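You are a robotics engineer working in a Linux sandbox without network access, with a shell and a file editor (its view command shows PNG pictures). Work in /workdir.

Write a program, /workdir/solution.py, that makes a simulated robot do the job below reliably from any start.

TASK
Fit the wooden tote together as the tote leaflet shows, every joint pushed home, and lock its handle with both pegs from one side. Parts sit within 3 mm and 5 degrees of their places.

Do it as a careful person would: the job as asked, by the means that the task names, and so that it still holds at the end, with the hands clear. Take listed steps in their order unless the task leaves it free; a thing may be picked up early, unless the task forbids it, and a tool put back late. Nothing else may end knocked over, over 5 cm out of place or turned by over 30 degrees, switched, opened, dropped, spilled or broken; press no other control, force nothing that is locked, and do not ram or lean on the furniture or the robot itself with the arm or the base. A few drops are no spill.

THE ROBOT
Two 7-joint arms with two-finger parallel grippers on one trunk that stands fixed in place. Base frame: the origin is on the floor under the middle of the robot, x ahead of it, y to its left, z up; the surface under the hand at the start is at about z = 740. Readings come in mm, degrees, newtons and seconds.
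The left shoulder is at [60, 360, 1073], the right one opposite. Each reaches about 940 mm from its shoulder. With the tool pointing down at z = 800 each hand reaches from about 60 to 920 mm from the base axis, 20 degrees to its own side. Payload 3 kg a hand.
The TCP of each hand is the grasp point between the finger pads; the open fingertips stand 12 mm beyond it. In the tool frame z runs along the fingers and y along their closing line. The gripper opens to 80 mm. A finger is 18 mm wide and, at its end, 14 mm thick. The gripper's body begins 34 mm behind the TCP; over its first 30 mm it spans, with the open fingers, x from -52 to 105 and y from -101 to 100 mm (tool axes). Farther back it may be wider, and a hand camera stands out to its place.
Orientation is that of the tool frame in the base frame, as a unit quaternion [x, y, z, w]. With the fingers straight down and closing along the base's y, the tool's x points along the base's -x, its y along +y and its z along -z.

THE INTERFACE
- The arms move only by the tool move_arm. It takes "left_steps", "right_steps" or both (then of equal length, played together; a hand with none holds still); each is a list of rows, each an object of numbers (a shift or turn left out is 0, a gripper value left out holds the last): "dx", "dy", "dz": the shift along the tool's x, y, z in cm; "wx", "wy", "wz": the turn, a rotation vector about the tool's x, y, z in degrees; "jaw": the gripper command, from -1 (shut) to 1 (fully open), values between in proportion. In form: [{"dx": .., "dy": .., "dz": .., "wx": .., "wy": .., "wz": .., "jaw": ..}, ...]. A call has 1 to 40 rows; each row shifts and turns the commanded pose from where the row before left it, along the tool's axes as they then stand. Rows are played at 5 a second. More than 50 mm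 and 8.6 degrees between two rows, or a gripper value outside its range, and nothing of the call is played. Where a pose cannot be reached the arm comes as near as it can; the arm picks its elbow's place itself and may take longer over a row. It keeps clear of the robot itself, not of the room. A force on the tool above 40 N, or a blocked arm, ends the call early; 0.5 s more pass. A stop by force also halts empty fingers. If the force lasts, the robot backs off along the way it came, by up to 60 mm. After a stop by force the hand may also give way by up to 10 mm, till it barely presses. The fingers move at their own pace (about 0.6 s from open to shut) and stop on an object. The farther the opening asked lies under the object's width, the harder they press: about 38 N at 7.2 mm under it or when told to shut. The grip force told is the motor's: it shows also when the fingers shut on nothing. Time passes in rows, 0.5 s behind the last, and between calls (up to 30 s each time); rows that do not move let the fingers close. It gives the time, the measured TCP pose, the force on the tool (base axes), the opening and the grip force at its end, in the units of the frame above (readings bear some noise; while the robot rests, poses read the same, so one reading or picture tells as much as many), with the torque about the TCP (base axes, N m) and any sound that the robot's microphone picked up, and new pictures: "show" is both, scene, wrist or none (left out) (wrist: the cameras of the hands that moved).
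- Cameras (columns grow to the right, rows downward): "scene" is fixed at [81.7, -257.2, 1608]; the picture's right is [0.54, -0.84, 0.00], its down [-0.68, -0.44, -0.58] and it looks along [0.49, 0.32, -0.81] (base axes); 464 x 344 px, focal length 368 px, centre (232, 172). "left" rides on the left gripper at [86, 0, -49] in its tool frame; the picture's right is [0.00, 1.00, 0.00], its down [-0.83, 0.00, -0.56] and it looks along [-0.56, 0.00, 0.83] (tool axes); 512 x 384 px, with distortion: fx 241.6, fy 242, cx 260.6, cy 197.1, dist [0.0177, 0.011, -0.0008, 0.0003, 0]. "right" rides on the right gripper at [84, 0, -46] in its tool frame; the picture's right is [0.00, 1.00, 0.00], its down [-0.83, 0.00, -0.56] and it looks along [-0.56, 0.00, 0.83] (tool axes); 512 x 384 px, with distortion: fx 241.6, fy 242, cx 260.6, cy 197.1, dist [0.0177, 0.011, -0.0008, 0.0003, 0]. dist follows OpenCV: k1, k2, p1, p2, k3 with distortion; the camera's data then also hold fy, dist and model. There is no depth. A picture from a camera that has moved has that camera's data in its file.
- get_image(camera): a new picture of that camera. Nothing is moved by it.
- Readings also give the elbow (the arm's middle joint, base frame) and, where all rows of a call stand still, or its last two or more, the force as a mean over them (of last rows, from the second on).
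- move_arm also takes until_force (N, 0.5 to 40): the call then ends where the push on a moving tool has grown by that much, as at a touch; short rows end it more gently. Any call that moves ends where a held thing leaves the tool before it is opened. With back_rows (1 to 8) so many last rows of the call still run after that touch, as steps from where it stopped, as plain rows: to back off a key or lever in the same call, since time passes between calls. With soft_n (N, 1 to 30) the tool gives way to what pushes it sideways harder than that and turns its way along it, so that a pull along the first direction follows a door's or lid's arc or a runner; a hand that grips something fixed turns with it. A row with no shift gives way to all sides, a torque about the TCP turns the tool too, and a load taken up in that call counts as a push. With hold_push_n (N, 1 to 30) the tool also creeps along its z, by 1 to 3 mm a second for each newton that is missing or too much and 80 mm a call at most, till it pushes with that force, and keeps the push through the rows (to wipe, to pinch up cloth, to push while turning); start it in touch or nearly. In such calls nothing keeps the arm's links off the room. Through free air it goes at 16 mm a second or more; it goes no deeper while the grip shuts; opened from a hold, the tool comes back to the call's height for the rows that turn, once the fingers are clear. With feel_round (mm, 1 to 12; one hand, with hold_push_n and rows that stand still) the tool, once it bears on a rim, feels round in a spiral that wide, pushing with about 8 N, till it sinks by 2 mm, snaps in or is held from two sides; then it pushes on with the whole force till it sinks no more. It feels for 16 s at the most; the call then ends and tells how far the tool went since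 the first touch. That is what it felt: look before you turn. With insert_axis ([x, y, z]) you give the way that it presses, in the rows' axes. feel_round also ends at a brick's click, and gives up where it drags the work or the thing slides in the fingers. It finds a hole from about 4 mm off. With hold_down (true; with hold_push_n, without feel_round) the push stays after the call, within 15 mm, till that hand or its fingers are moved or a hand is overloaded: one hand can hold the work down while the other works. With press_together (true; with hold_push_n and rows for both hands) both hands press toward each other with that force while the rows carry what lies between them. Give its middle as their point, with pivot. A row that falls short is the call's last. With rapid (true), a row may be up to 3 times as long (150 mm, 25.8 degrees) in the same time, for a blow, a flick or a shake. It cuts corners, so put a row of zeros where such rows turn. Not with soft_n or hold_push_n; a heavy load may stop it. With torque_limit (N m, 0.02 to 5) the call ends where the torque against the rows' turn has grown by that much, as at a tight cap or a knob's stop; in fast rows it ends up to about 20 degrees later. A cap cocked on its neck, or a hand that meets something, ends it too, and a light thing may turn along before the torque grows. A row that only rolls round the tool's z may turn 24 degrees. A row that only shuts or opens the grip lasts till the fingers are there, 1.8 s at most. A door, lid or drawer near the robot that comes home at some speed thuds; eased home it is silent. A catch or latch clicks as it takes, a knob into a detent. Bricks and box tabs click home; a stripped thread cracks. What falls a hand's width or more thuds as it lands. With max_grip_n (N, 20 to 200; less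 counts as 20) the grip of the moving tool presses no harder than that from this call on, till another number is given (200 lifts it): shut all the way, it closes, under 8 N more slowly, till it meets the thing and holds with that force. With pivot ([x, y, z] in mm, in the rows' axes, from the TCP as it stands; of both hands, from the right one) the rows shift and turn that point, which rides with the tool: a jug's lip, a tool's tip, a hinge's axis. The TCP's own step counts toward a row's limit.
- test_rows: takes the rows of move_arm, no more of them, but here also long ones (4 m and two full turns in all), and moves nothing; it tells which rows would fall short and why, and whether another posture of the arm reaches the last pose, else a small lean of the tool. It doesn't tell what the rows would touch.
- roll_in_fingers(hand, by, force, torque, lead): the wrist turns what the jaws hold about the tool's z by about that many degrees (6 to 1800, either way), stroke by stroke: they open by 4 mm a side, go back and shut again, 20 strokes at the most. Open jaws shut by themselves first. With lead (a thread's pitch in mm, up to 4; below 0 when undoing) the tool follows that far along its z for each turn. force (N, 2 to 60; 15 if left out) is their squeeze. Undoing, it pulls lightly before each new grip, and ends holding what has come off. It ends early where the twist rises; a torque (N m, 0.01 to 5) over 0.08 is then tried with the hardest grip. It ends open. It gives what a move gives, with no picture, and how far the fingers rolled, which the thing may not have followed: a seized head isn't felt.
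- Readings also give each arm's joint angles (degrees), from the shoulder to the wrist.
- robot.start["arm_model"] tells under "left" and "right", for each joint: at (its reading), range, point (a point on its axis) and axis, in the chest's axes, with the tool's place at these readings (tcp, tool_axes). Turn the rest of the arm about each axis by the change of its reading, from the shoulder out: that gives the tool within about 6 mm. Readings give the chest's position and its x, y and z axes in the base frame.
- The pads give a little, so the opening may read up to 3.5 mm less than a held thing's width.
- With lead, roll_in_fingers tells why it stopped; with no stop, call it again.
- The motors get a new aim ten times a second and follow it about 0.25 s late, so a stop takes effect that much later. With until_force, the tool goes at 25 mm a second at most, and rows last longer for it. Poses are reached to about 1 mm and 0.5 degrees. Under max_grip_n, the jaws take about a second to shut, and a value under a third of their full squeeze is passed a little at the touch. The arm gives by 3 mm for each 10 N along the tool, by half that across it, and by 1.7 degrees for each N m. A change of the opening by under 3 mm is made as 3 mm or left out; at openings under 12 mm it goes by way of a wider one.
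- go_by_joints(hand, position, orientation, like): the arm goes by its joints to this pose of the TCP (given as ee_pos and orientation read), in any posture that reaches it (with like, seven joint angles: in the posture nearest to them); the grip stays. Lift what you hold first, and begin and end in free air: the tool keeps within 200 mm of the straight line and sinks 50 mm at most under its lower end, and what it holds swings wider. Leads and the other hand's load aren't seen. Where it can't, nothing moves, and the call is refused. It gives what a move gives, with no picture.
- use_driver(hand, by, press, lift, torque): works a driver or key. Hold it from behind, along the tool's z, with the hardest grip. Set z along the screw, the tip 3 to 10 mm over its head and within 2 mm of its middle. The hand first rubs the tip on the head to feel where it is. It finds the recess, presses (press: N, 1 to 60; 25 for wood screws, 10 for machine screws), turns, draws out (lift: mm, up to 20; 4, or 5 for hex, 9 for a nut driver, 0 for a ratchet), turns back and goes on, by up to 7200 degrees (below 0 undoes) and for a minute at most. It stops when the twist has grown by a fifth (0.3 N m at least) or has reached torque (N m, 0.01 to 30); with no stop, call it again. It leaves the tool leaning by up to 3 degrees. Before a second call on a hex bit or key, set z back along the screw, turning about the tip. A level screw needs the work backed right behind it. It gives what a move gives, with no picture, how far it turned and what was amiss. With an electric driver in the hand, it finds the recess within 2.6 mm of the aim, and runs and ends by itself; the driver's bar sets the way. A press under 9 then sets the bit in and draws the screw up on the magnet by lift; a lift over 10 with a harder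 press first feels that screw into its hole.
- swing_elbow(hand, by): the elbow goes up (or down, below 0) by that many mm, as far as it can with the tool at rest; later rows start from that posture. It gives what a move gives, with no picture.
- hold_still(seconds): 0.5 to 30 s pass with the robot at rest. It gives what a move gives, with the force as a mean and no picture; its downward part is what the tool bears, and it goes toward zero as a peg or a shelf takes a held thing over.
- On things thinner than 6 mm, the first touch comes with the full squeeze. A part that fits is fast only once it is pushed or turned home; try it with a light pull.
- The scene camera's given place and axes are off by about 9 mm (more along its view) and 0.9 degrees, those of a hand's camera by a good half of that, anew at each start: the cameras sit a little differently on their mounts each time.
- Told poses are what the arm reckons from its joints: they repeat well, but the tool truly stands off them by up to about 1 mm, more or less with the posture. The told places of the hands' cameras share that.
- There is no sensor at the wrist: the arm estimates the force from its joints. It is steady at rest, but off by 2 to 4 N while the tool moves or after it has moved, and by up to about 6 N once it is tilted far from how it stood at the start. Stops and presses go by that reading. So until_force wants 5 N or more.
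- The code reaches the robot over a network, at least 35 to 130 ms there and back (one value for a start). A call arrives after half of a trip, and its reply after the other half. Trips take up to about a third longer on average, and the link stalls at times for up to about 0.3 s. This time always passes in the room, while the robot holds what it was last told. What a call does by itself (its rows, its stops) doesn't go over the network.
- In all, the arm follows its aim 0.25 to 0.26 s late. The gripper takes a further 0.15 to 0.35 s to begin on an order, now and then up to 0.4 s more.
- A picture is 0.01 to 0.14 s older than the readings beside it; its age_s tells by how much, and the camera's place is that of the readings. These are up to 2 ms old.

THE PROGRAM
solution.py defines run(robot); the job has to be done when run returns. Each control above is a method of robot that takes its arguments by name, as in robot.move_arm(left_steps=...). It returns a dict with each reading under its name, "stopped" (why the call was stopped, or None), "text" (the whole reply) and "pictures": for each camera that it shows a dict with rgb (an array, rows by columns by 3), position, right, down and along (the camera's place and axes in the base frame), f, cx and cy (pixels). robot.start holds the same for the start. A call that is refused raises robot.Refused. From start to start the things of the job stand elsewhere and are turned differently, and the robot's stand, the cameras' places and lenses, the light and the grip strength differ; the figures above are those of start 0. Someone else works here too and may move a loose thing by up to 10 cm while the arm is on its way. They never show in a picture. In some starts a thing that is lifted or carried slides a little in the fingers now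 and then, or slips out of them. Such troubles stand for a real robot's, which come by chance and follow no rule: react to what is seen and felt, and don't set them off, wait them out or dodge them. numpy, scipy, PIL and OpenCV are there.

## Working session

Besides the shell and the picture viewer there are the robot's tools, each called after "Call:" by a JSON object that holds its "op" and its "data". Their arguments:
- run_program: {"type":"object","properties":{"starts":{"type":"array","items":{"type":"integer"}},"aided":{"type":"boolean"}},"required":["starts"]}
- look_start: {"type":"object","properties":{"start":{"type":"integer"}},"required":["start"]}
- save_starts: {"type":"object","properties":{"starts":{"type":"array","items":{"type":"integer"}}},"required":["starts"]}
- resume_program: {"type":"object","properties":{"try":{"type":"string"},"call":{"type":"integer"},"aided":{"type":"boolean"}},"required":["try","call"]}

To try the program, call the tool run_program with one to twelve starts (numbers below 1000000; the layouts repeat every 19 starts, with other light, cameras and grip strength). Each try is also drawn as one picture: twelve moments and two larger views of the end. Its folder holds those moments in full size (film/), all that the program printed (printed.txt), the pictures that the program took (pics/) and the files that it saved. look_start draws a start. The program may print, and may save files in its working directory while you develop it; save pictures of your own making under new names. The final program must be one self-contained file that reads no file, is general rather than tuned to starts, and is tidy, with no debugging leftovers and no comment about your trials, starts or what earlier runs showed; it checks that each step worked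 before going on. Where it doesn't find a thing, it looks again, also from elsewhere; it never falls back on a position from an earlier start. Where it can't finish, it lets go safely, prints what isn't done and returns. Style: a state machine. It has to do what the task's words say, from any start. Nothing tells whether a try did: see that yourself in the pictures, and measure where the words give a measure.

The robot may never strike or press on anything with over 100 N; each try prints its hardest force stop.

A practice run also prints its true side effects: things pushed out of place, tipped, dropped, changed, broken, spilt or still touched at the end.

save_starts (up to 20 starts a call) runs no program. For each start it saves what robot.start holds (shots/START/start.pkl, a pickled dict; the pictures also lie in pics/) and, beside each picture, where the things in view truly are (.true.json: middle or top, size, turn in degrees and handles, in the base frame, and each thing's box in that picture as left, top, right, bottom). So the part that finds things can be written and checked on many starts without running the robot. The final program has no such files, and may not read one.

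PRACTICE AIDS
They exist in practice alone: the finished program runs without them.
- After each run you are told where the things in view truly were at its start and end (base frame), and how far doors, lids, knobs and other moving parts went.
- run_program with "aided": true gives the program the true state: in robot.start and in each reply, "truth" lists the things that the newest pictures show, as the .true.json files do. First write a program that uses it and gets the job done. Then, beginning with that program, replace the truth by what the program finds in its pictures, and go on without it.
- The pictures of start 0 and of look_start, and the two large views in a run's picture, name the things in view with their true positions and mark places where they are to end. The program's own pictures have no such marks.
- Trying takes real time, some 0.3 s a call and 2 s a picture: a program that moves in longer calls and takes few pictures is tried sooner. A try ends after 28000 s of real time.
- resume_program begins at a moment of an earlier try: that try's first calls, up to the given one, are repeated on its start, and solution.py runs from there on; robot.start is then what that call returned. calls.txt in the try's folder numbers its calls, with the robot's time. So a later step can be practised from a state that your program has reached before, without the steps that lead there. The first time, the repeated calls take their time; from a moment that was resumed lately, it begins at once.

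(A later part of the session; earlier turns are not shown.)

View /workdir/runs/071_start901234/film.png

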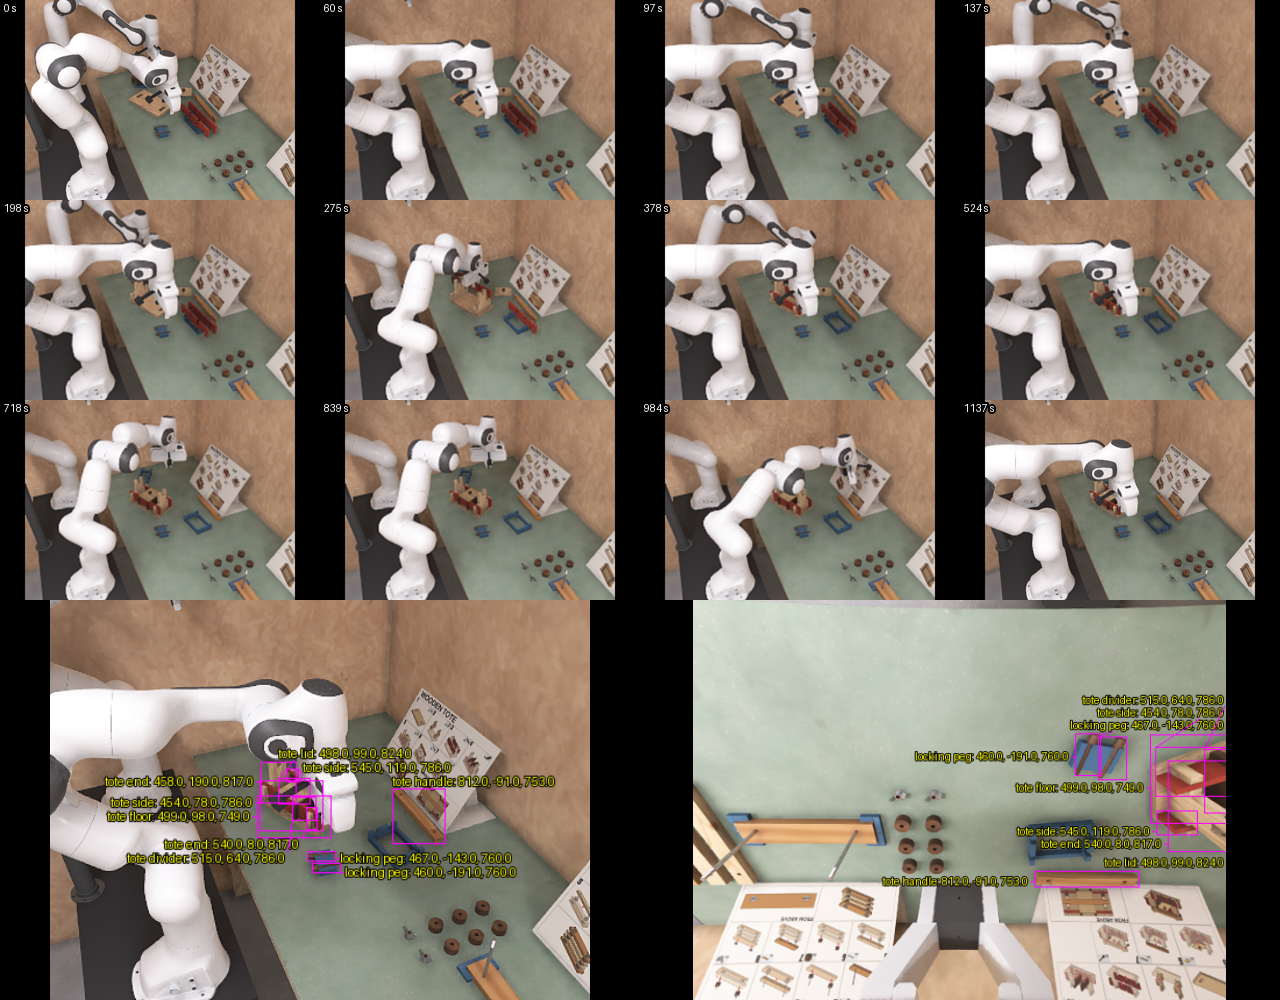

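```bash
cd /workdir && cat src/40_plan.py
```

```text
# ---------------------------------------------------------------- planning

HAND_BODY = [block(-20, 20, -103, 103, -60, -34), block(-27, 27, -103, 103, -80, -60), block(-33, 33, -103, 103, -106, -80),
             block(-52, -20, -18, 18, -82, -41), block(74, 113, -14, 14, -86, -48), block(27, 86, -14, 14, -100, -70),
             block(-47, 47, -47, 47, -240, -106), block(-90, 90, -47, 47, -150, -112), block(-47, 47, -90, 90, -150, -112)]
LEAFLET_LEAN = np.radians(27)
TALLEST = TABLE + 160
AMPLE = 14.0        # a clearance beyond which more is no better


@functools.cache
def hand_shape(gap):
    """The hand, with the space that its fingers sweep as they shut."""
    return Shape(None, [*HAND_BODY, *finger_blocks(gap), block(-9, 9, -gap / 2 - 1, gap / 2 + 1, -8, 12)], pitch=8.0)


@functools.cache
def finger_shape(gap):
    return Shape(None, finger_blocks(gap))


def clearance(shape, pose, things):
    """Least distance of a solid at that pose from the things, up to AMPLE."""
    least = AMPLE
    for thing in things:
        seen = inv(thing.pose) @ pose
        if np.linalg.norm(seen[:3, 3]) > shape.radius + thing.shape.radius + AMPLE:
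            continue
        for solid, points in ((thing.shape, apply(seen, shape.points)), (shape, apply(inv(seen), thing.shape.points))):
            near = ((points > solid.bounds[0] - least) & (points < solid.bounds[1] + least)).all(1)
            least = solid.distance(points[near]).min(initial=least)
    return least


def cramp(room):
    """The cost of a clearance."""
    return np.inf if room < 2.5 else 3 * (max(AMPLE - room, 0) / (AMPLE - 2.5)) ** 3


def gap_between(balls, others):
    """The gap between two skeletons."""
    return np.linalg.norm(balls[:, None] - others, axis=2).min() - 2 * GIRTH


def crowding(balls, others):
    return cramp(gap_between(balls, others) / 4)


class Room:
    """What the arms have to keep clear of."""

    def __init__(self, things):
        self.things = things
        self.wall, self.leaflet, self.bare = 540, 820, None
        self.failed = collections.Counter()     # how often each grip has gone wrong

    def measure(self, plan):
        """Take the wall, the leaflets and the bare table top from the views."""
        self.wall, self.leaflet = plan.wall(), plan.leaflet()
        covered = [apply(thing.pose, thing.shape.grid)[:, :2] for thing in self.things]
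        self.bare = cKDTree(np.vstack([plan.bare(), *covered]))

    def copy(self):
        room = copy.copy(self)
        room.things = [copy.copy(thing) for thing in self.things]
        return room

    def box(self):
        """The space in which a part may lie."""
        return block(WORKTOP[0], self.leaflet, WORKTOP[2], self.wall - 10, TABLE, TALLEST + 20)

    def table_room(self, thing, pose):
        """Clearance of a thing that rests at that pose; there is none off the table or on something unknown."""
        if self.bare.query(apply(pose, thing.shape.grid)[:, :2])[0].max() > 12:
            return 0
        others = [other for other in self.things if other is not thing and other.holder is None]
        return min(self.free(apply(pose, thing.shape.points)), clearance(thing.shape, pose, others))

    def free(self, points):
        """Least distance of the points from the wall and the leaflets."""
        x, y, z = points.T
        ahead = (self.leaflet - x) * np.cos(LEAFLET_LEAN) + (z - TABLE).clip(None, 360) * np.sin(LEAFLET_LEAN)
        return min(ahead.min(), self.wall - 8 - y.max())

    def hand_room(self, tool, gap, spare=()):
        """Clearance of the hand at that pose; the spare things are not counted."""
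        shape = hand_shape(round(gap))
        points = apply(tool, shape.points)
        things = [thing for thing in self.things if thing.holder is None and thing not in spare]
        return min(self.free(points), points[:, 2].min() - TABLE + 4, clearance(shape, tool, things))

    def arm_room(self, arm, joints):
        """Clearance of the forearm and the wrist."""
        balls = arm.chain.skeleton(joints)[:-len(HAND_BALLS)]
        low = balls[balls[:, 2] < TALLEST + GIRTH + 40]
        gaps = [thing.shape.distance(apply(inv(thing.pose), low)).min() for thing in self.things if len(low) and thing.holder is None]
        return min(self.free(balls[:9]) - 75, min(gaps, default=np.inf) - GIRTH)

    def posture(self, arm, poses, other=None):
        """The easiest posture in which the arm passes through these poses, clear of the other arm's skeleton.

        It gives the strain and the joints at the last pose.
        """
        best = np.inf, None
        for swivel in (0, -30, 30):
            for joints in arm.chain.postures(poses[0], swivel):
                strain = 0
                for pose in poses:
                    joints = arm.chain.solve(pose, joints, swivel)
                    if joints is None or (room := self.arm_room(arm, joints)) < 0:
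                        break
                    crowd = 0 if other is None else crowding(arm.chain.skeleton(joints), other)
                    strain = max(strain, arm.chain.strain(joints) + (max(0, 40 - room) / 20) ** 2 + crowd)
                else:
                    if strain < best[0]:
                        best = strain, joints
            if best[0] < 0.6:
                break
        return best


class Grip:
    """A way to hold a part: the tool's pose in the part's frame, and how the open hand stands off that as it closes."""

    def __init__(self, point, yaw, tilt, width, opening, cost=0.0, aside=0, lean=0, face=np.eye(4)):
        self.tool = shift(*point) @ face @ turn(Z, yaw) @ DOWN @ turn(Y, tilt)
        self.onset = self.tool @ shift(y=aside) @ turn(X, lean)
        self.width, self.opening = width, opening + 2 * abs(aside)
        self.cost = cost + (tilt / 35) ** 2 + abs(aside) / 12 + abs(lean) / 7
        self.name = point, yaw, tilt, aside, lean

    def way(self, pose, *distances):
        """The open hand's poses at these distances from a part at that pose."""
        return [shift(*distance * way_out(pose @ self.tool)) @ pose @ self.onset for distance in distances]


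def way_out(tool):
    """The direction along the pads that is nearest to straight up."""
    return unit(Z - tool[2, 1] * tool[:3, 1])


def grabs(points, faces, yaws, width, high):
    """Grips across a part that lies with one of these faces up.  It may stay cocked in them.

    The TCP stands that high over the points, or better lower, if the part is propped up.
    """
    return [Grip(point + (high - deep + abs(tilt) / 9) * face[:3, 2], 0, tilt, width, min(width + 24, 80),
                 abs(lean) / 5 + (-1 if deep else abs(tilt) / 10), face=face @ turn(Z, yaw) @ turn(X, lean))
            for point, face, yaw, tilt, lean, deep in itertools.product(points, faces, yaws, (0, -20, 20, -40, 40), (0, -15, 15), (0, 8))]


def mirrored(pairs):
    return sorted({(side * a, side * b) for a, b in pairs for side in (-1, 1)})


TILTS = (-30, -15, 0, 15, 30)
GRIPS = {
    "end": [Grip((0, 0, 113), yaw, tilt, 60, 80) for yaw in (-90, 90) for tilt in TILTS],
    "side": [Grip((x, 0, 42), yaw, tilt, 12, 28, (x / 45) ** 2 + (tilt < 0))
             for x in (-66, -16, 0, 16, 66) for yaw in (0, 180) for tilt in TILTS],
    "divider": [Grip((x * side, 0, 49), 90 - 90 * side, tilt, 12, 26, (x / 45) ** 2) for side in (-1, 1)
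                for x, tilt in ((26, 45), (30, 40), (36, 35), (42, 30), (48, 25), (56, 20), (62, 15), (62, 10))],
    "lid": [Grip((0, 0, 22), yaw, tilt, 20, 40, 0, *offset) for yaw in range(0, 360, 15) for tilt in TILTS
            for offset in mirrored([(0, 0), (14, 0), (12, 10)])],
    "handle": [Grip((x, 0, 7), yaw, tilt, 26, 42, (x / 45) ** 2, *offset) for x in (-70, -35, 0, 35, 70) for yaw in (0, 180)
               for tilt in (0, 20) for offset in mirrored([(0, 0), (10, 0), (18, 0), (6, 10), (14, 10), (6, 18), (14, 18)])],
    "peg": [Grip((-13.5 - tilt / 9, 0, high), 180, tilt, 18, 28, high / 2 + abs(offset[0]) / 8, *offset)
            for tilt in (-15, 0, 15, 30) for high in (0, 5)
            for offset in mirrored([(0, 0), (10, 0), (0, 10), (0, 20), (10, 10), (10, 20), (-10, 20)])],
}
FLAT = turn(X, 90), turn(X, -90)
GRABS = {       # for a part that has fallen over; it then has to be passed to the other hand
    "end": grabs([78 * Z, 90 * Z], FLAT, (-90, 90), 60, 6) + grabs([-11 * Z], FLAT, (-90, 90), 50, 6),
    "side": grabs([(x, 0, 28) for x in (-119, -78, -56, 56, 78, 119)], FLAT, (0, 180), 56, 9),
    "divider": grabs([(x, 0, 28) for x in (-63, -34, -15, 15, 34, 63)], FLAT, (0, 180), 56, 9),
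    "lid": grabs([y * Y for y in (-25, 0, 25)], [turn(X, 180)], (-90, 90), 62, 13.5),
    "handle": grabs([x * X for x in (-70, -35, 35, 70)], FLAT, (0, 180), 30, 2),
    "peg": grabs([56 * X], [turn(Y, 90)], range(0, 360, 45), 8, 0),
}

ORDER = ("end", "side", "divider", "lid", "handle", "peg")
SEATS = {       # in the floor's frame
    "end": [shift(x) @ turn(Z, 90) for x in (-100, 100)],
    "side": [shift(0, y) for y in (-50, 50)],
    "divider": [shift(x) @ turn(Z, 90) for x in (-38, 38)],
    "lid": [shift(z=56)],
    "handle": [shift(z=120)],
    "peg": [shift(x, -30 * side, 120) @ turn(Z, 90 * side) for side in (-1, 1) for x in (-100, 100)],
}
TRAVEL = {"end": 17, "side": 56, "divider": 56, "lid": 6, "handle": 30, "peg": 64}      # from first touch to home
LEADS = {"end": -17 * Z, "side": 14 * Z, "divider": 14 * Z, "lid": -6 * Z, "handle": -15 * Z, "peg": 64 * X}   # what goes in first
NO_WAY = 100.0      # the cost of what can't be done


def joint_axes(kind):
    """Two ways aside and the way out of a joint, in its seat's frame."""
    return np.array([Z, Y, -X]).T if kind == "peg" else np.eye(3)


def short_of(kind, seat, distance):
    """A part's pose that far short of its seat."""
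    return seat @ shift(*distance * joint_axes(kind)[:, 2])


def shortfall(kind, pose, seat):
    """How far the outer of a part's two ends stands from home along its way in."""
    ends = SHAPES[kind].bounds * X
    return ((apply(inv(seat) @ pose, ends) - ends) @ joint_axes(kind)[:, 2]).max()


def in_joint(kind, pose, seat, beyond=-4):
    """Whether a part stands in line with its seat, and no more than beyond mm short of entering it."""
    *aside, out = apply(inv(seat), pose[:3, 3]) @ joint_axes(kind)
    lined_up = abs(pose[:3, 0] @ seat[:3, 0]) > 0.96 and pose[:3, 2] @ seat[:3, 2] > 0.96
    return lined_up and np.linalg.norm(aside) < 10 + max(beyond, 0) and -8 < out < TRAVEL[kind] + max(beyond, -TRAVEL[kind] / 4)


def righted(kind, pose):
    """Of the poses in which a part looks the same, the most upright one."""
    rolls = {"peg": range(360), "handle": (0, 180)}.get(kind, (0,))
    return min((pose @ turn(X, roll) for roll in rolls), key=slant)


def lying(thing):
    """The level pose of a thing that stands the right way up on the bare table, or else None."""
    level = footing(thing.pose) @ shift(z=-thing.shape.bounds[0, 2])
    return level if thing.holder is None and max(apart(level, thing.pose)) < 3 else None


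def levelled(shape, pose):
    """The pose of a board that hangs askew in its stand, turned level about the rail that bears it."""
    first, last = apply(pose, shape.bounds * X)
    pivot = first + (last - first) * np.clip((TABLE + 20 - first[2]) / (last[2] - first[2] + 1e-6), 0, 1)
    return shift(*pivot) @ turn(Z, heading(pose)) @ shift(-apply(inv(pose), pivot)[0])


def open_seats(tote, kind):
    """The free seats for that kind, in the floor's frame.  The second peg goes in from the side of the first."""
    taken = [inv(tote[0].pose) @ thing.pose for thing in tote if thing.kind == kind]
    seats = [seat for seat in SEATS[kind] if all(apart(seat, pose)[0] > 65 for pose in taken)]
    return [seat for seat in seats if kind != "peg" or all(seat[1, 3] * pose[1, 3] > 0 for pose in taken)]


def fingertips(point, yaw, tilt):
    """The tool's pose with the lowest edge of the shut fingers at that point."""
    return Grip(point, yaw, tilt, 0, 0).tool @ shift(9 * np.sign(tilt), 0, -12)


def stroke(arm, joints, tool, seat):
    """The arm's skeleton at both ends of a peg's way in; tool is the tool's pose in the peg's frame."""
    ends = [arm.chain.solve(short_of("peg", seat, distance) @ tool, joints, joints[2]) for distance in (0, TRAVEL["peg"] + 6)]
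    return np.vstack([arm.chain.skeleton(end) for end in (joints, *ends) if end is not None])


def plan_hold(room, arm, floor, seat, worker):
    """How the arm can best hold the tote down by its handle, as near the middle as may be, while a peg goes into the seat.

    worker is the skeleton of the arm that pushes the peg.  It gives the cost, the tool's pose and the joints.
    """
    best, side = (np.inf, None, None), -np.sign(apply(inv(floor), seat[:3, 3])[0])
    holds = []
    for along, tilt, yaw in itertools.product((25, 45, 70), (0, -20, 20, -40, 40, -55, 55), range(0, 360, 30)):
        tool = floor @ fingertips((side * along, 0, 135), yaw, tilt)
        holds.append(((tilt / 50) ** 2 + (along / 45) ** 2 + crowding(apply(tool, HAND_BALLS), worker), tool))
    for cost, tool in sorted(holds, key=lambda hold: hold[0]):
        if cost < best[0] and (cost := cost + cramp(room.hand_room(shift(z=AMPLE) @ tool, 0))) < best[0]:
            strain, joints = room.posture(arm, [shift(z=60) @ tool, tool], worker)
            best = min(best, (cost + strain, tool, joints), key=lambda hold: hold[0])
    return best


def hold_costs(room, arms, floor, seat):
    """For each arm that could push a peg into the seat, what it costs the other to hold the tote down."""
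    costs, tools = {}, [Grip((-13.5, 0, 0), 180, tilt, 18, 28).tool for tilt in (0, 15, -15, 30)]
    for (arm, helper), tool in itertools.product((arms, arms[::-1]), tools):
        if arm not in costs:
            _, joints = room.posture(arm, [short_of("peg", seat, TRAVEL["peg"]) @ tool, seat @ tool])
            if joints is not None:
                costs[arm] = plan_hold(room, helper, floor, seat, stroke(arm, joints, tool, seat))[0]
    return costs


def pick_cost(room, part, grip):
    """What it costs to set the open hand round a part."""
    if (part.pose @ grip.onset)[2, 2] > -0.5:
        return np.inf
    return grip.cost + 4 * room.failed[grip] + cramp(room.hand_room(part.pose @ grip.onset, grip.opening, [part]))


def gets_round(part, grip):
    """Whether the open fingers get round the part without meeting it."""
    return all(clearance(finger_shape(grip.opening), tool, [part]) > 1 for tool in grip.way(part.pose, 0, 12, 24))


def put_costs(room, part, tool, width, seat):
    """For each way round that the part may go in: the cost, how far above its seat it has to be let go, and that seat."""
    peg = part.kind == "peg"
    slack = 3 * peg + 2.5 * bool(part.holder)
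    if tool[2, 2] > -0.4:
        return [(np.inf, 0, seat)]
    return [(*min((short / 7 + cramp(room.hand_room(shift(z=short) @ pose @ tool, width + 8, [part]) + slack), short)
                  for short in ((10, 14, 18, 23) if part.kind == "divider" else (0,))), pose)
            for pose in ([seat] if peg else [seat, seat @ turn(Z, 180)])]


def put_posture(room, arm, kind, tool, seat):
    return room.posture(arm, [seat @ tool, shift(z=40) @ short_of(kind, seat, TRAVEL[kind]) @ tool])


def plan_move(room, arms, part, seat):
    """The cheapest way to bring the part to the seat; arms tells which may do it, and at what extra cost.

    It is (cost, arm, grip, the seat as the part will stand, how far above that it has to be let go).
    """
    holder, best = part.holder, (NO_WAY,)
    for grip in [holder.grip] if holder else sorted(GRIPS[part.kind], key=lambda grip: grip.cost):
        if grip.cost > best[0]:
            break
        pick, tool = (0, inv(part.pose)) if holder else (pick_cost(room, part, grip), grip.tool)
        puts = put_costs(room, part, tool, grip.width, seat) if pick < best[0] else []
        for arm, extra in arms.items():
            if holder not in (None, arm) or all(pick + extra + put[0] >= best[0] for put in puts):
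                continue
            extra += 0 if holder else pick + room.posture(arm, grip.way(part.pose, 0, 90))[0]
            for cost, short, pose in puts:
                if cost + extra < best[0]:
                    move = cost + extra + put_posture(room, arm, part.kind, tool, pose)[0], arm, grip, pose, short
                    best = min(best, move, key=lambda move: move[0])
    return best


def plan_meeting(room, giver, held, taker, grip):
    """Where in the air a part can best be passed on: the cost and the part's pose.  held is the giver's tool in the part's frame."""
    up = unit(-held[:3, 2] - grip.tool[:3, 2])
    ahead = giver.side * unit(np.cross(apply(held, -150 * Z) - apply(grip.tool, -150 * Z), up))
    level, best = np.eye(4), (np.inf, None)
    level[:3, :3] = ahead, np.cross(up, ahead), up
    for x, yaw, pitch in itertools.product((480, 560), (0, -35, 35, -70, 70), (0, -25, 25)):
        pose = shift(x, 0, TALLEST + 150) @ turn(Z, yaw) @ turn(Y, pitch) @ level @ shift(*-(held + grip.tool)[:3, 3] / 2)
        cost, joints = room.posture(giver, [pose @ held])
        if cost < best[0] and way_out(pose @ grip.tool) @ (pose @ grip.tool)[:3, 2] < -0.7:
            cost += room.posture(taker, grip.way(pose, 0, 130), giver.chain.skeleton(joints)[:-len(HAND_BALLS)])[0]
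            hand = Thing("hand", pose @ held, hand_shape(60))
            cost += cramp(min(clearance(hand_shape(grip.opening), tool, [hand]) for tool in grip.way(pose, 25, 50, 90)))
            best = min(best, (cost, pose), key=lambda meeting: meeting[0])
    return best


def plan_relay(room, arms, part, seats):
    """The cheapest way to pick a part up as it lies, or hold it as it is held, and pass it to the other hand for one of the seats.

    It is (cost, giver, its grip, the taker's grip, the part's pose as it is passed).
    """
    holder, options, best = part.holder, [], (NO_WAY,)
    for giver, taker in (arms, arms[::-1]):
        if holder:
            picks = [(0, holder.grip, inv(part.pose))] * (giver is holder)
        else:
            picks = [(cost + room.posture(giver, grab.way(part.pose, 0, 90))[0], grab, grab.tool)
                     for grab in GRABS[part.kind] + GRIPS[part.kind][::3]
                     if (cost := pick_cost(room, part, grab)) < NO_WAY and gets_round(part, grab)]
        picks = sorted(picks, key=lambda pick: pick[0])[:30]
        puts = [(grip.cost + min(cost + put_posture(room, taker, part.kind, grip.tool, pose)[0] if cost < NO_WAY else cost
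                                 for seat in seats for cost, _, pose in put_costs(room, part, grip.tool, grip.width, seat)), grip)
                for grip in GRIPS[part.kind] if picks and np.allclose(grip.onset, grip.tool)]
        for (pick, grab, held), (put, grip) in itertools.product(picks, puts):
            if pick + put < NO_WAY:
                between = clearance(hand_shape(grip.opening), grip.tool, [Thing("hand", held, hand_shape(grab.opening))])
                options.append((pick + put + 4 * room.failed[grip] + cramp(between - 4), giver, grab, held, taker, grip))
    for cost, giver, grab, held, taker, grip in sorted(options, key=lambda option: option[0])[:40]:
        if cost < best[0] - 1:
            extra, meeting = plan_meeting(room, giver, held, taker, grip)
            best = min(best, (cost + extra, giver, grab, grip, meeting), key=lambda relay: relay[0])
    return best


def plan_rest(room, arm):
    """The best place on the table for what the arm holds, with its gripped side up: the cost, the tool's pose and the joints."""
    part, others, best = arm.load, [thing for thing in room.things if thing.holder is None], (NO_WAY, None, None)
    face = min((turn(X, roll) for roll in range(0, 360, 90)), key=lambda face: (face @ inv(part.pose))[2, 2])
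    low = TABLE + 0.5 - apply(face, part.shape.bounds)[:, 2].min()
    for x, y, yaw in itertools.product(range(380, 760, 40), range(-240, 480, 40), range(0, 360, 30)):
        pose = shift(x, y, low) @ turn(Z, yaw) @ face
        tool, cost = pose @ inv(part.pose), np.hypot(x - 520, y - 150 * arm.side) / 100
        if cost < best[0] and (cost := cost + cramp(room.table_room(part, pose))) < best[0]:
            about = min(room.hand_room(shift(z=AMPLE) @ tool, 80), clearance(hand_shape(80), tool, others) - 4)
            if (cost := cost + cramp(about)) < best[0]:
                strain, joints = room.posture(arm, [tool, shift(z=60) @ tool])
                best = min(best, (cost + strain, tool, joints), key=lambda rest: rest[0])
    return best


def plan_step(room, arms, tote, kind):
    """Share the open seats among the loose parts of that kind.  Gives (part, seat, move) for each, the easiest first."""
    floor, parts = tote[0].pose, [thing for thing in room.things if thing.kind == kind and thing not in tote]
    seats, moves = open_seats(tote, kind), {}
    for s, seat in enumerate(seats):
        extras = hold_costs(room, arms, floor, floor @ seat) if kind == "peg" else dict.fromkeys(arms, 0)
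        moves.update({(part, s): plan_move(room, extras, part, floor @ seat) for part in parts})
    shares = [[(part, floor @ seats[s], moves[part, s]) for part, s in zip(parts, order)]
              for order in itertools.permutations(range(len(seats)), len(parts))
              if kind != "peg" or len({seats[s][1, 3] for s in order}) == 1]
    best = min(shares, key=lambda steps: sum(move[0] for _, _, move in steps))
    return sorted(best, key=lambda step: step[2][0])


def rehearse(room, arms, way, kinds):
    """The worst cost of a move for each of these kinds, if the job were done with the floor shifted by way."""
    room, costs = room.copy(), {}
    tote = room.things[:1]
    tote[0].pose = shift(*way) @ tote[0].pose
    for kind in ORDER:
        if kind in kinds:
            costs[kind] = max(move[0] for _, _, move in plan_step(room, arms, tote, kind))
        for part, seat in zip([thing for thing in room.things if thing.kind == kind], SEATS[kind]):
            part.pose, part.holder = tote[0].pose @ seat, None
            tote.append(part)
    return costs


def crown(thing):
    """A level frame where fingertips that are lowered over the middle of a thing meet it, in the thing's own frame."""
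    pose = thing.pose
    middle = apply(pose, thing.shape.bounds.mean(0))
    spots = middle + np.array(list(itertools.product((-12, 0, 12), (-12, 0, 12), np.arange(-20, 100, 0.5))))
    top = spots[thing.shape.distance(apply(inv(pose), spots)) < 0.3, 2].max(initial=middle[2])
    return inv(pose) @ shift(*middle[:2], top) @ turn(Z, heading(pose))


def plan_press(room, arms, part, poses, tools):
    """The easiest of these ways to bear on a part with shut fingers, at these poses of it; arms tells the extra cost of each.

    tools are the tool's poses in the part's frame, with their costs.  It gives the cost, the arm, that pose and the joints.
    """
    best = (np.inf,)
    for cost, tool in tools:
        cost += cramp(min(room.hand_room(pose @ tool, 0, [part]) for pose in poses) + 3)
        for arm, extra in arms.items():
            if cost + extra < best[0]:
                strain, joints = room.posture(arm, [poses[0] @ tool, shift(z=70) @ poses[-1] @ tool])
                best = min(best, (cost + extra + strain, arm, tool, joints), key=lambda press: press[0])
    return best


def from_above(top):
    """Ways to set the shut fingers on a level frame, with their costs."""
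    return [((tilt / 20) ** 2, top @ fingertips((0, 0, 0), yaw, tilt)) for tilt in (0, 15, -15, 30) for yaw in (0, 90, 180, 270)]


def pushes(kind):
    """Ways to push a part home with the shut fingers, with their costs."""
    if kind == "peg":
        return [((tilt / 20) ** 2, Grip((-16, 0, -5), 180, tilt, 0, 0).tool @ shift(-9, 0, -12)) for tilt in (0, 15, -15, 30)]
    return from_above(shift(20 * (kind == "end"), 0, 15 if kind == "handle" else SHAPES[kind].bounds[1, 2]))


def plan_drag(room, arms, thing, way):
    free = {arm: 0 for arm in arms if not arm.load}
    return plan_press(room, free, thing, [shift(*way) @ thing.pose, thing.pose], from_above(crown(thing)))


def drag_ways(room, arms, thing, longest=90):
    """The shifts by which a thing on the table can be dragged, the short ones first."""
    here = min(room.table_room(thing, thing.pose), 6)
    angles = set(range(0, 360, 30))
    for distance in (10, 25, 40, 60, *range(90, longest + 1, 25)):
        for angle in sorted(angles):
            way = distance * turn(Z, heading(thing.pose) + angle)[:3, 0]
            clear = room.table_room(thing, shift(*way) @ thing.pose)
            if clear < here - 0.5:
                angles.remove(angle)
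            elif distance > 10 and clear > 6 and plan_drag(room, arms, thing, way)[0] < NO_WAY:
                yield way


def elbow_room(room, arms, part, way):
    """How freely a hand could come straight down round a part that lay flat, that much further on."""
    best = -np.inf
    for grab in GRABS[part.kind]:
        tool = footing(shift(*way) @ part.pose @ grab.tool) @ shift(z=24) @ DOWN
        if grab.cost == 0 and (clear := room.hand_room(tool, grab.opening, [part])) > best:
            best = max(best, clear - min(20, *[room.posture(arm, [tool])[0] for arm in arms]))
    return best
```

```bash
cd /workdir && cat dev/log.py; sed -n 1,80p dev/sim.py; ls dev; ls runs/071_start901234/pics | grep png | head -30
```

```text
# ---- dev instrumentation
import pickle as _pk, time as _tm, traceback as _tb, base64 as _b64
_LOG=open('log.txt','w'); _VIEWS=[]; _T0=_tm.time(); _N=[0]; _TRUE={}; _SNAP={}; BIAS={}; _NOW=[0]
np.set_printoptions(precision=2,suppress=True,linewidth=220)
def log(*a): print(*a,file=_LOG,flush=True)
def show(T): return f"{T[:3,3].round(2)} yaw {heading(T):.2f} tilt {np.degrees(T[2,:2]).round(2)}"
def told(b): return f"m {b.match:.2f}/{b.count} {(untwist(inv(b.first)@b.frame)*[1,1,1,57,57,57]).round(1)}"
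_NAMES={'peg':'locking peg','long stand':'long board stand','short stand':'short board stand','peg rest':'peg rest'}
def check(t):
    P=t.place()
    c=apply(P,t.shape.bounds.mean(0)); L=[np.array(x['centre']) for x in _TRUE.get('now',[]) if x['name']==_NAMES.get(t.kind,'tote '+t.kind)]
    return 'true-est '+str(min((p-c for p in L),key=np.linalg.norm).round(1)) if L else ''
def true_peg(J):
    if J.part.kind!='peg': return ''
    S=J.home(); g=lambda n:sorted((apply(inv(S),np.array(x['centre'],float)) for x in _TRUE.get('now',[]) if x['name']==n),key=lambda p:abs(p[1]))
    P,E=g('locking peg'),g('tote end')
    return f'TRUE short {E[0][0]-6-P[0][0]:.0f} end {(E[0]-(30,0,-61)).round(1)}' if P and E else ''
_view0=Arm.view
def _view(self,reply):
    v=_view0(self,reply)
    v.id=len(_VIEWS); p=dict(reply['pictures'][self.hand]); p['rgb']=cv2.imencode('.png',p['rgb'])[1]
    tr=reply.get('truth'); _TRUE['now']=tr if isinstance(tr,list) else sum((x if isinstance(x,list) else x.get('things',[]) for x in tr.values()),[]) if tr else []
    _VIEWS.append(dict(hand=self.hand,picture=p,tool=v.tool,gap=self.gap,told=self.told_mount,mount=getattr(self,'mount',self.told_mount).copy(),joints=self.joints,truth=_TRUE['now'],t=reply.get('time_s'),
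        things=[(t.kind,t.place(v)) for t in _JOB[0].room.things] if _JOB else []))
    return v
Arm.view=_view; _JOB=[]
def dump(): _pk.dump(_VIEWS,open('views.pkl','wb')); _pk.dump(_SNAP,open('snap.pkl','wb'))
_read0=Arm.read
def _read(self,reply):
    _read0(self,reply); _NOW[0]=reply['time_s']; self.squeeze=reply[self.hand+'_gripper_force']; self.torque=np.array(reply[self.hand+'_ft_torque'])
    t=reply.get('text','')
    for l in t.split('\n'):
        if 'click' in l or 'thud' in l or 'sound' in l: log('    SOUND',l[:200])
    if reply.get('stopped'): log('    STOP',self.hand,reply['stopped'][:150])
Arm.read=_read
def _enc(x,memo):
    if isinstance(x,(list,tuple,set)): return type(x)(_enc(y,memo) for y in x) if type(x) in (list,tuple) else [_enc(y,memo) for y in x]
    if isinstance(x,collections.Counter): return {}
    if isinstance(x,dict): return {k:_enc(v,memo) for k,v in x.items()}
    if isinstance(x,View): return ('view',x.id)
    if isinstance(x,cKDTree): return ('tree',np.int16(x.data[::5]))
    if type(x).__name__ in globals() and hasattr(x,'__dict__') and type(x).__module__==Job.__module__:
        if id(x) not in memo:
            memo[id(x)]=None; memo[id(x)]=(type(x).__name__,{k:_enc(v,memo) for k,v in vars(x).items() if k not in ('robot','shape','grid')})
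        return f'@{id(x)}'
    return x
def snapshot(J,state):
    _JOB[:]=[J]
    log(f'== {state.__name__} t={_NOW[0]} real={_tm.time()-_T0:.0f}')
    memo={}; root=_enc(J,memo); _SNAP[_NOW[0]]=dict(state=state.__name__,memo=_pk.dumps(memo),root=root)
def _blank(robot): return object.__new__(Job)
def restore(robot,blob):
    S=_pk.loads(_b64.b64decode(blob))
    memo=_pk.loads(S['memo']); O={f'@{i}':_blank(robot) if c=='Job' else object.__new__(globals()[c]) for i,(c,_) in memo.items()}
    _late=[]
    def dec(x):
        if isinstance(x,str): return O.get(x,x)
        if type(x) is tuple and len(x)==2 and isinstance(x[0],str) and x[0]=='tree': return cKDTree(x[1])
        if type(x) is tuple and len(x)==2 and isinstance(x[0],str) and x[0]=='view':
            d=S['views'][min(x[1],7)]; v=object.__new__(View); _late.append((v,d)); return v
        if type(x) in (list,tuple): return type(x)(dec(y) for y in x)
        return {k:dec(v) for k,v in x.items()} if isinstance(x,dict) else x
    for i,(c,d) in memo.items():
        o=O[f'@{i}']; vars(o).update(dec(d))
        if c=='Thing': o.shape=SHAPES[o.kind]
        if c=='Arm': o.table_tint=getattr(o,'table_tint',np.array([-0.06,-0.12,5.0]))
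        if c=='Arm': o.robot=robot; aim=o.aim; o.read(robot.start); o.aim=aim
    J=O[S['root']]; _JOB[:]=[J]
    for v,d in _late:
        _VIEWS.append(d); v.id=len(_VIEWS)-1; p=dict(d['picture']); p['rgb']=cv2.imdecode(p['rgb'],1)
        v.__init__(J.arms[HANDS.index(d['hand'])],p,d['tool'],d['gap']); v.load=None
    if not hasattr(J,'drags'):
        J.drags=0; J.way=None
        J.room.bare=cKDTree(np.stack(np.meshgrid(np.arange(340,J.room.leaflet,4),np.arange(-300,J.room.wall,4)),-1).reshape(-1,2))
        for a in J.arms: a.grip=J.grip
    if not hasattr(J,'surveyed'): J.surveyed=([],J.room.copy())
    if not hasattr(J,'troubles'): J.troubles=0; J.meeting=None
    J.room.failed=collections.Counter()
    if 'upgrade' in globals(): upgrade(J)
    return J,getattr(J,S['state'])
"""Kinematic stand-in: fuzz the transits for dropped parts.  sim.py SEED N"""
from lib import *
import lib
QUIET.append(1)
EV=[]
def _path(self,targets,step=25.0,rest=0,**o):
    for T in targets:
        d=untwist(inv(self.aim)@T); A=self.aim; n=max(1,int(apart(A,T)[0]/25))
        for k in range(1,n+1):
            P=A@twist(d*k/n); j=None
            for sw in (0,-4,4,-10,10):
                if j is None: j=self.chain.solve(P,self.joints,self.joints[2]+sw)
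            if j is None: EV.append(('short',self.hand)); self.aim=self.pose; return True
            self.joints=j; self.pose=P
        self.aim=self.pose=T
    return True
def _swing(self,target,joints):
    L=np.linspace(self.joints,joints,30); P=np.array([self.chain.forward(j)[0][:3,3] for j in L]); a,b=P[0],P[-1]
    t=((P-a)@(b-a)/max((b-a)@(b-a),1)).clip(0,1); off=np.linalg.norm(P-a-t[:,None]*(b-a),axis=1).max(); sink=min(a[2],b[2])-P[:,2].min()
    o=self.mate.chain.skeleton(self.mate.joints); gap=min(gap_between(self.chain.skeleton(j),o) for j in L)
    if off>200 or sink>50 or gap<-45: EV.append(('refused',round(off),round(sink),round(gap))); return False
    low=min(self.job.outline(self,self.chain.forward(j)[0])[:,2].min() for j in L)
    if low<TALLEST: EV.append(('low',round(low-TALLEST)))
    self.joints=joints; self.aim=self.pose=target; return True
def _line_stub(): pass
def _jaws(self,gap,**o): self.gap=self.grip.width if gap==0 and self.grip else gap
Arm.path,Arm.swing,Arm.jaws=_path,_swing,_jaws
Arm.look=lambda self:None; Arm.rest=lambda self:np.zeros(3)
Job.refit=lambda *a,**k:1.0; Job.in_hand=lambda *a:None; Job.stays=lambda *a:True
lib.agreement=lambda *a:1.0; lib.snapshot=lambda *a:None
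_route0=Mover.route
def _route(self,arm,target,joints):
    t0=time.time(); r=_route0(self,arm,target,joints)
    if len(r[2])>2: EV.append(('detour',(r[2][1]-(r[2][0]+r[2][2])/2).round().tolist()))
    if time.time()-t0>1: EV.append(('slow',round(time.time()-t0,1)))
    return r
Mover.route=_route
def ready(J):
    for a in J.arms:
        a.mate=J.other(a); a.job=J; a.load=None; a.gap=80; a.force=np.zeros(3); a.stopped=None
        a.aim=a.pose=PARKED[a.hand]; a.joints=J.room.posture(a,[a.pose])[1]
_grasp0=Job.grasp; MID=[0]
def _grasp(self,arm,far,hands=()):
    if hands and MID[0]:
        MID[0]=0; way=arm.grip.way(self.part.place(),0,far); arm.jaws(arm.grip.opening)
        self.swing_over(arm,way[1],self.room.posture(arm,way)[1]); self.come_down(arm,way[1]); self.close_in(arm,*arm.grip.way(self.part.place(),35))
        raise Trouble('forced')
    return _grasp0(self,arm,far,hands)
Job.grasp=_grasp
def play(J):
    st=J.choose; names=[]
    try:
        while st.__name__ not in ('align','drag','press','finish','set_down') and len(names)<12:
            names.append(st.__name__); st=st()
        return 'ok '+st.__name__,names
    except Trouble as t:
        msg=str(t)
        try:
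            J.recover(); J.troubles+=1
            if not all(parked(a) for a in J.arms): J.park(J.arms[1]); J.park(J.arms[0])
            if J.troubles<5:
                r,more=play(J); return f'TROUBLE({msg}) '+r,names+more
            return 'GIVEUP '+msg,names
        except Trouble as t: return 'DEADLOCK '+msg,names
def case(seed):
    rng=np.random.default_rng(seed); runs=sorted(r.split('/')[-2] for r in glob.glob('/workdir/runs/06[237]_*/snap.pkl'))
    run=runs[rng.integers(len(runs))]; S=pickle.load(open(f'/workdir/runs/{run}/snap.pkl','rb'))
    ts=[t for t in S if S[t]['state']=='fetch']; J=snap(run,ts[rng.integers(max(1,len(ts)-2))]); ready(J); p=J.part
    if p.kind=='peg' or p.holder: return None
    origin=p.pose; mid=p.shape.bounds.mean(0)
    for _ in range(200):
        face=turn(X,180) if p.kind=='lid' else FLAT[rng.integers(2)]
        xy=origin[:2,3]+rng.uniform(0,1)*(J.tote[0].pose[:2,3]-origin[:2,3])*rng.integers(2)+rng.normal(0,70,2)
        pose=shift(*xy,TABLE-apply(face,p.shape.bounds)[:,2].min())@turn(Z,rng.uniform(0,360))@face@shift(*-mid*(1,1,0)*0)
        if seed%4==3 and p.kind in ('end','side','divider'):
            p.pose=origin@shift(rng.normal(0,4),0,6)@turn(X,rng.choice([-1,1])*rng.uniform(25,65))
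            if clearance(p.shape,p.pose,[t for t in J.room.things if t is not p and t.shape.paint!='blue'])>0 and J.room.free(apply(p.pose,p.shape.points))>0: return run,J
            continue
        if J.room.table_room(p,pose)>1: p.pose=pose; return run,J
if __name__=='__main__':
base.py
brief.py
build.py
crop.py
e1.py
e10.py
e11.py
e12.py
e13.py
e2.py
e3.py
e4.py
e5.py
e6.py
e7.py
e70.py
e8.py
e9.py
ed.py
final.py
lib.py
lint.py
log.py
main.py
mont.py
p1.py
p2.py
p3.py
p4.py
p5.py
p6.py
pegpics.py
pegs.py
seated.py
sim.py
t1.py
t10.py
t11.py
t12.py
t13.py
t14.py
t2.py
t20.py
t21.py
t22.py
t23.py
t24.py
t25.py
t26.py
t27.py
t28.py
t29.py
t3.py
t30.py
t31.py
t32.py
t33.py
t34.py
t35.py
t36.py
t37.py
t38.py
t39.py
t4.py
t40.py
t41.py
t42.py
t43.py
t44.py
t45.py
t46.py
t47.py
t48.py
t49.py
t5.py
t50.py
t51.py
t52.py
t53.py
t54.py
t55.py
t56.sh
t57.py
t58.py
t59.py
t6.py
t60.py
t61.py
t7.py
t8.py
t9.py
taps.py
top.py
v0.py
x_choose.py
x_drag.py
x_drop.py
x_early.py
x_recover.py
x_short.py
443_left.png
446_left.png
449_left.png
454_right.png
458_right.png
461_right.png
464_right.png
468_right.png
472_right.png
481_left.png
484_left.png
487_left.png
492_right.png
495_right.png
499_right.png
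502_right.png
506_right.png
510_right.png
519_left.png
522_left.png
525_left.png
530_right.png
533_right.png
536_right.png
539_right.png
544_right.png
548_right.png
556_left.png
559_left.png
562_left.png
```

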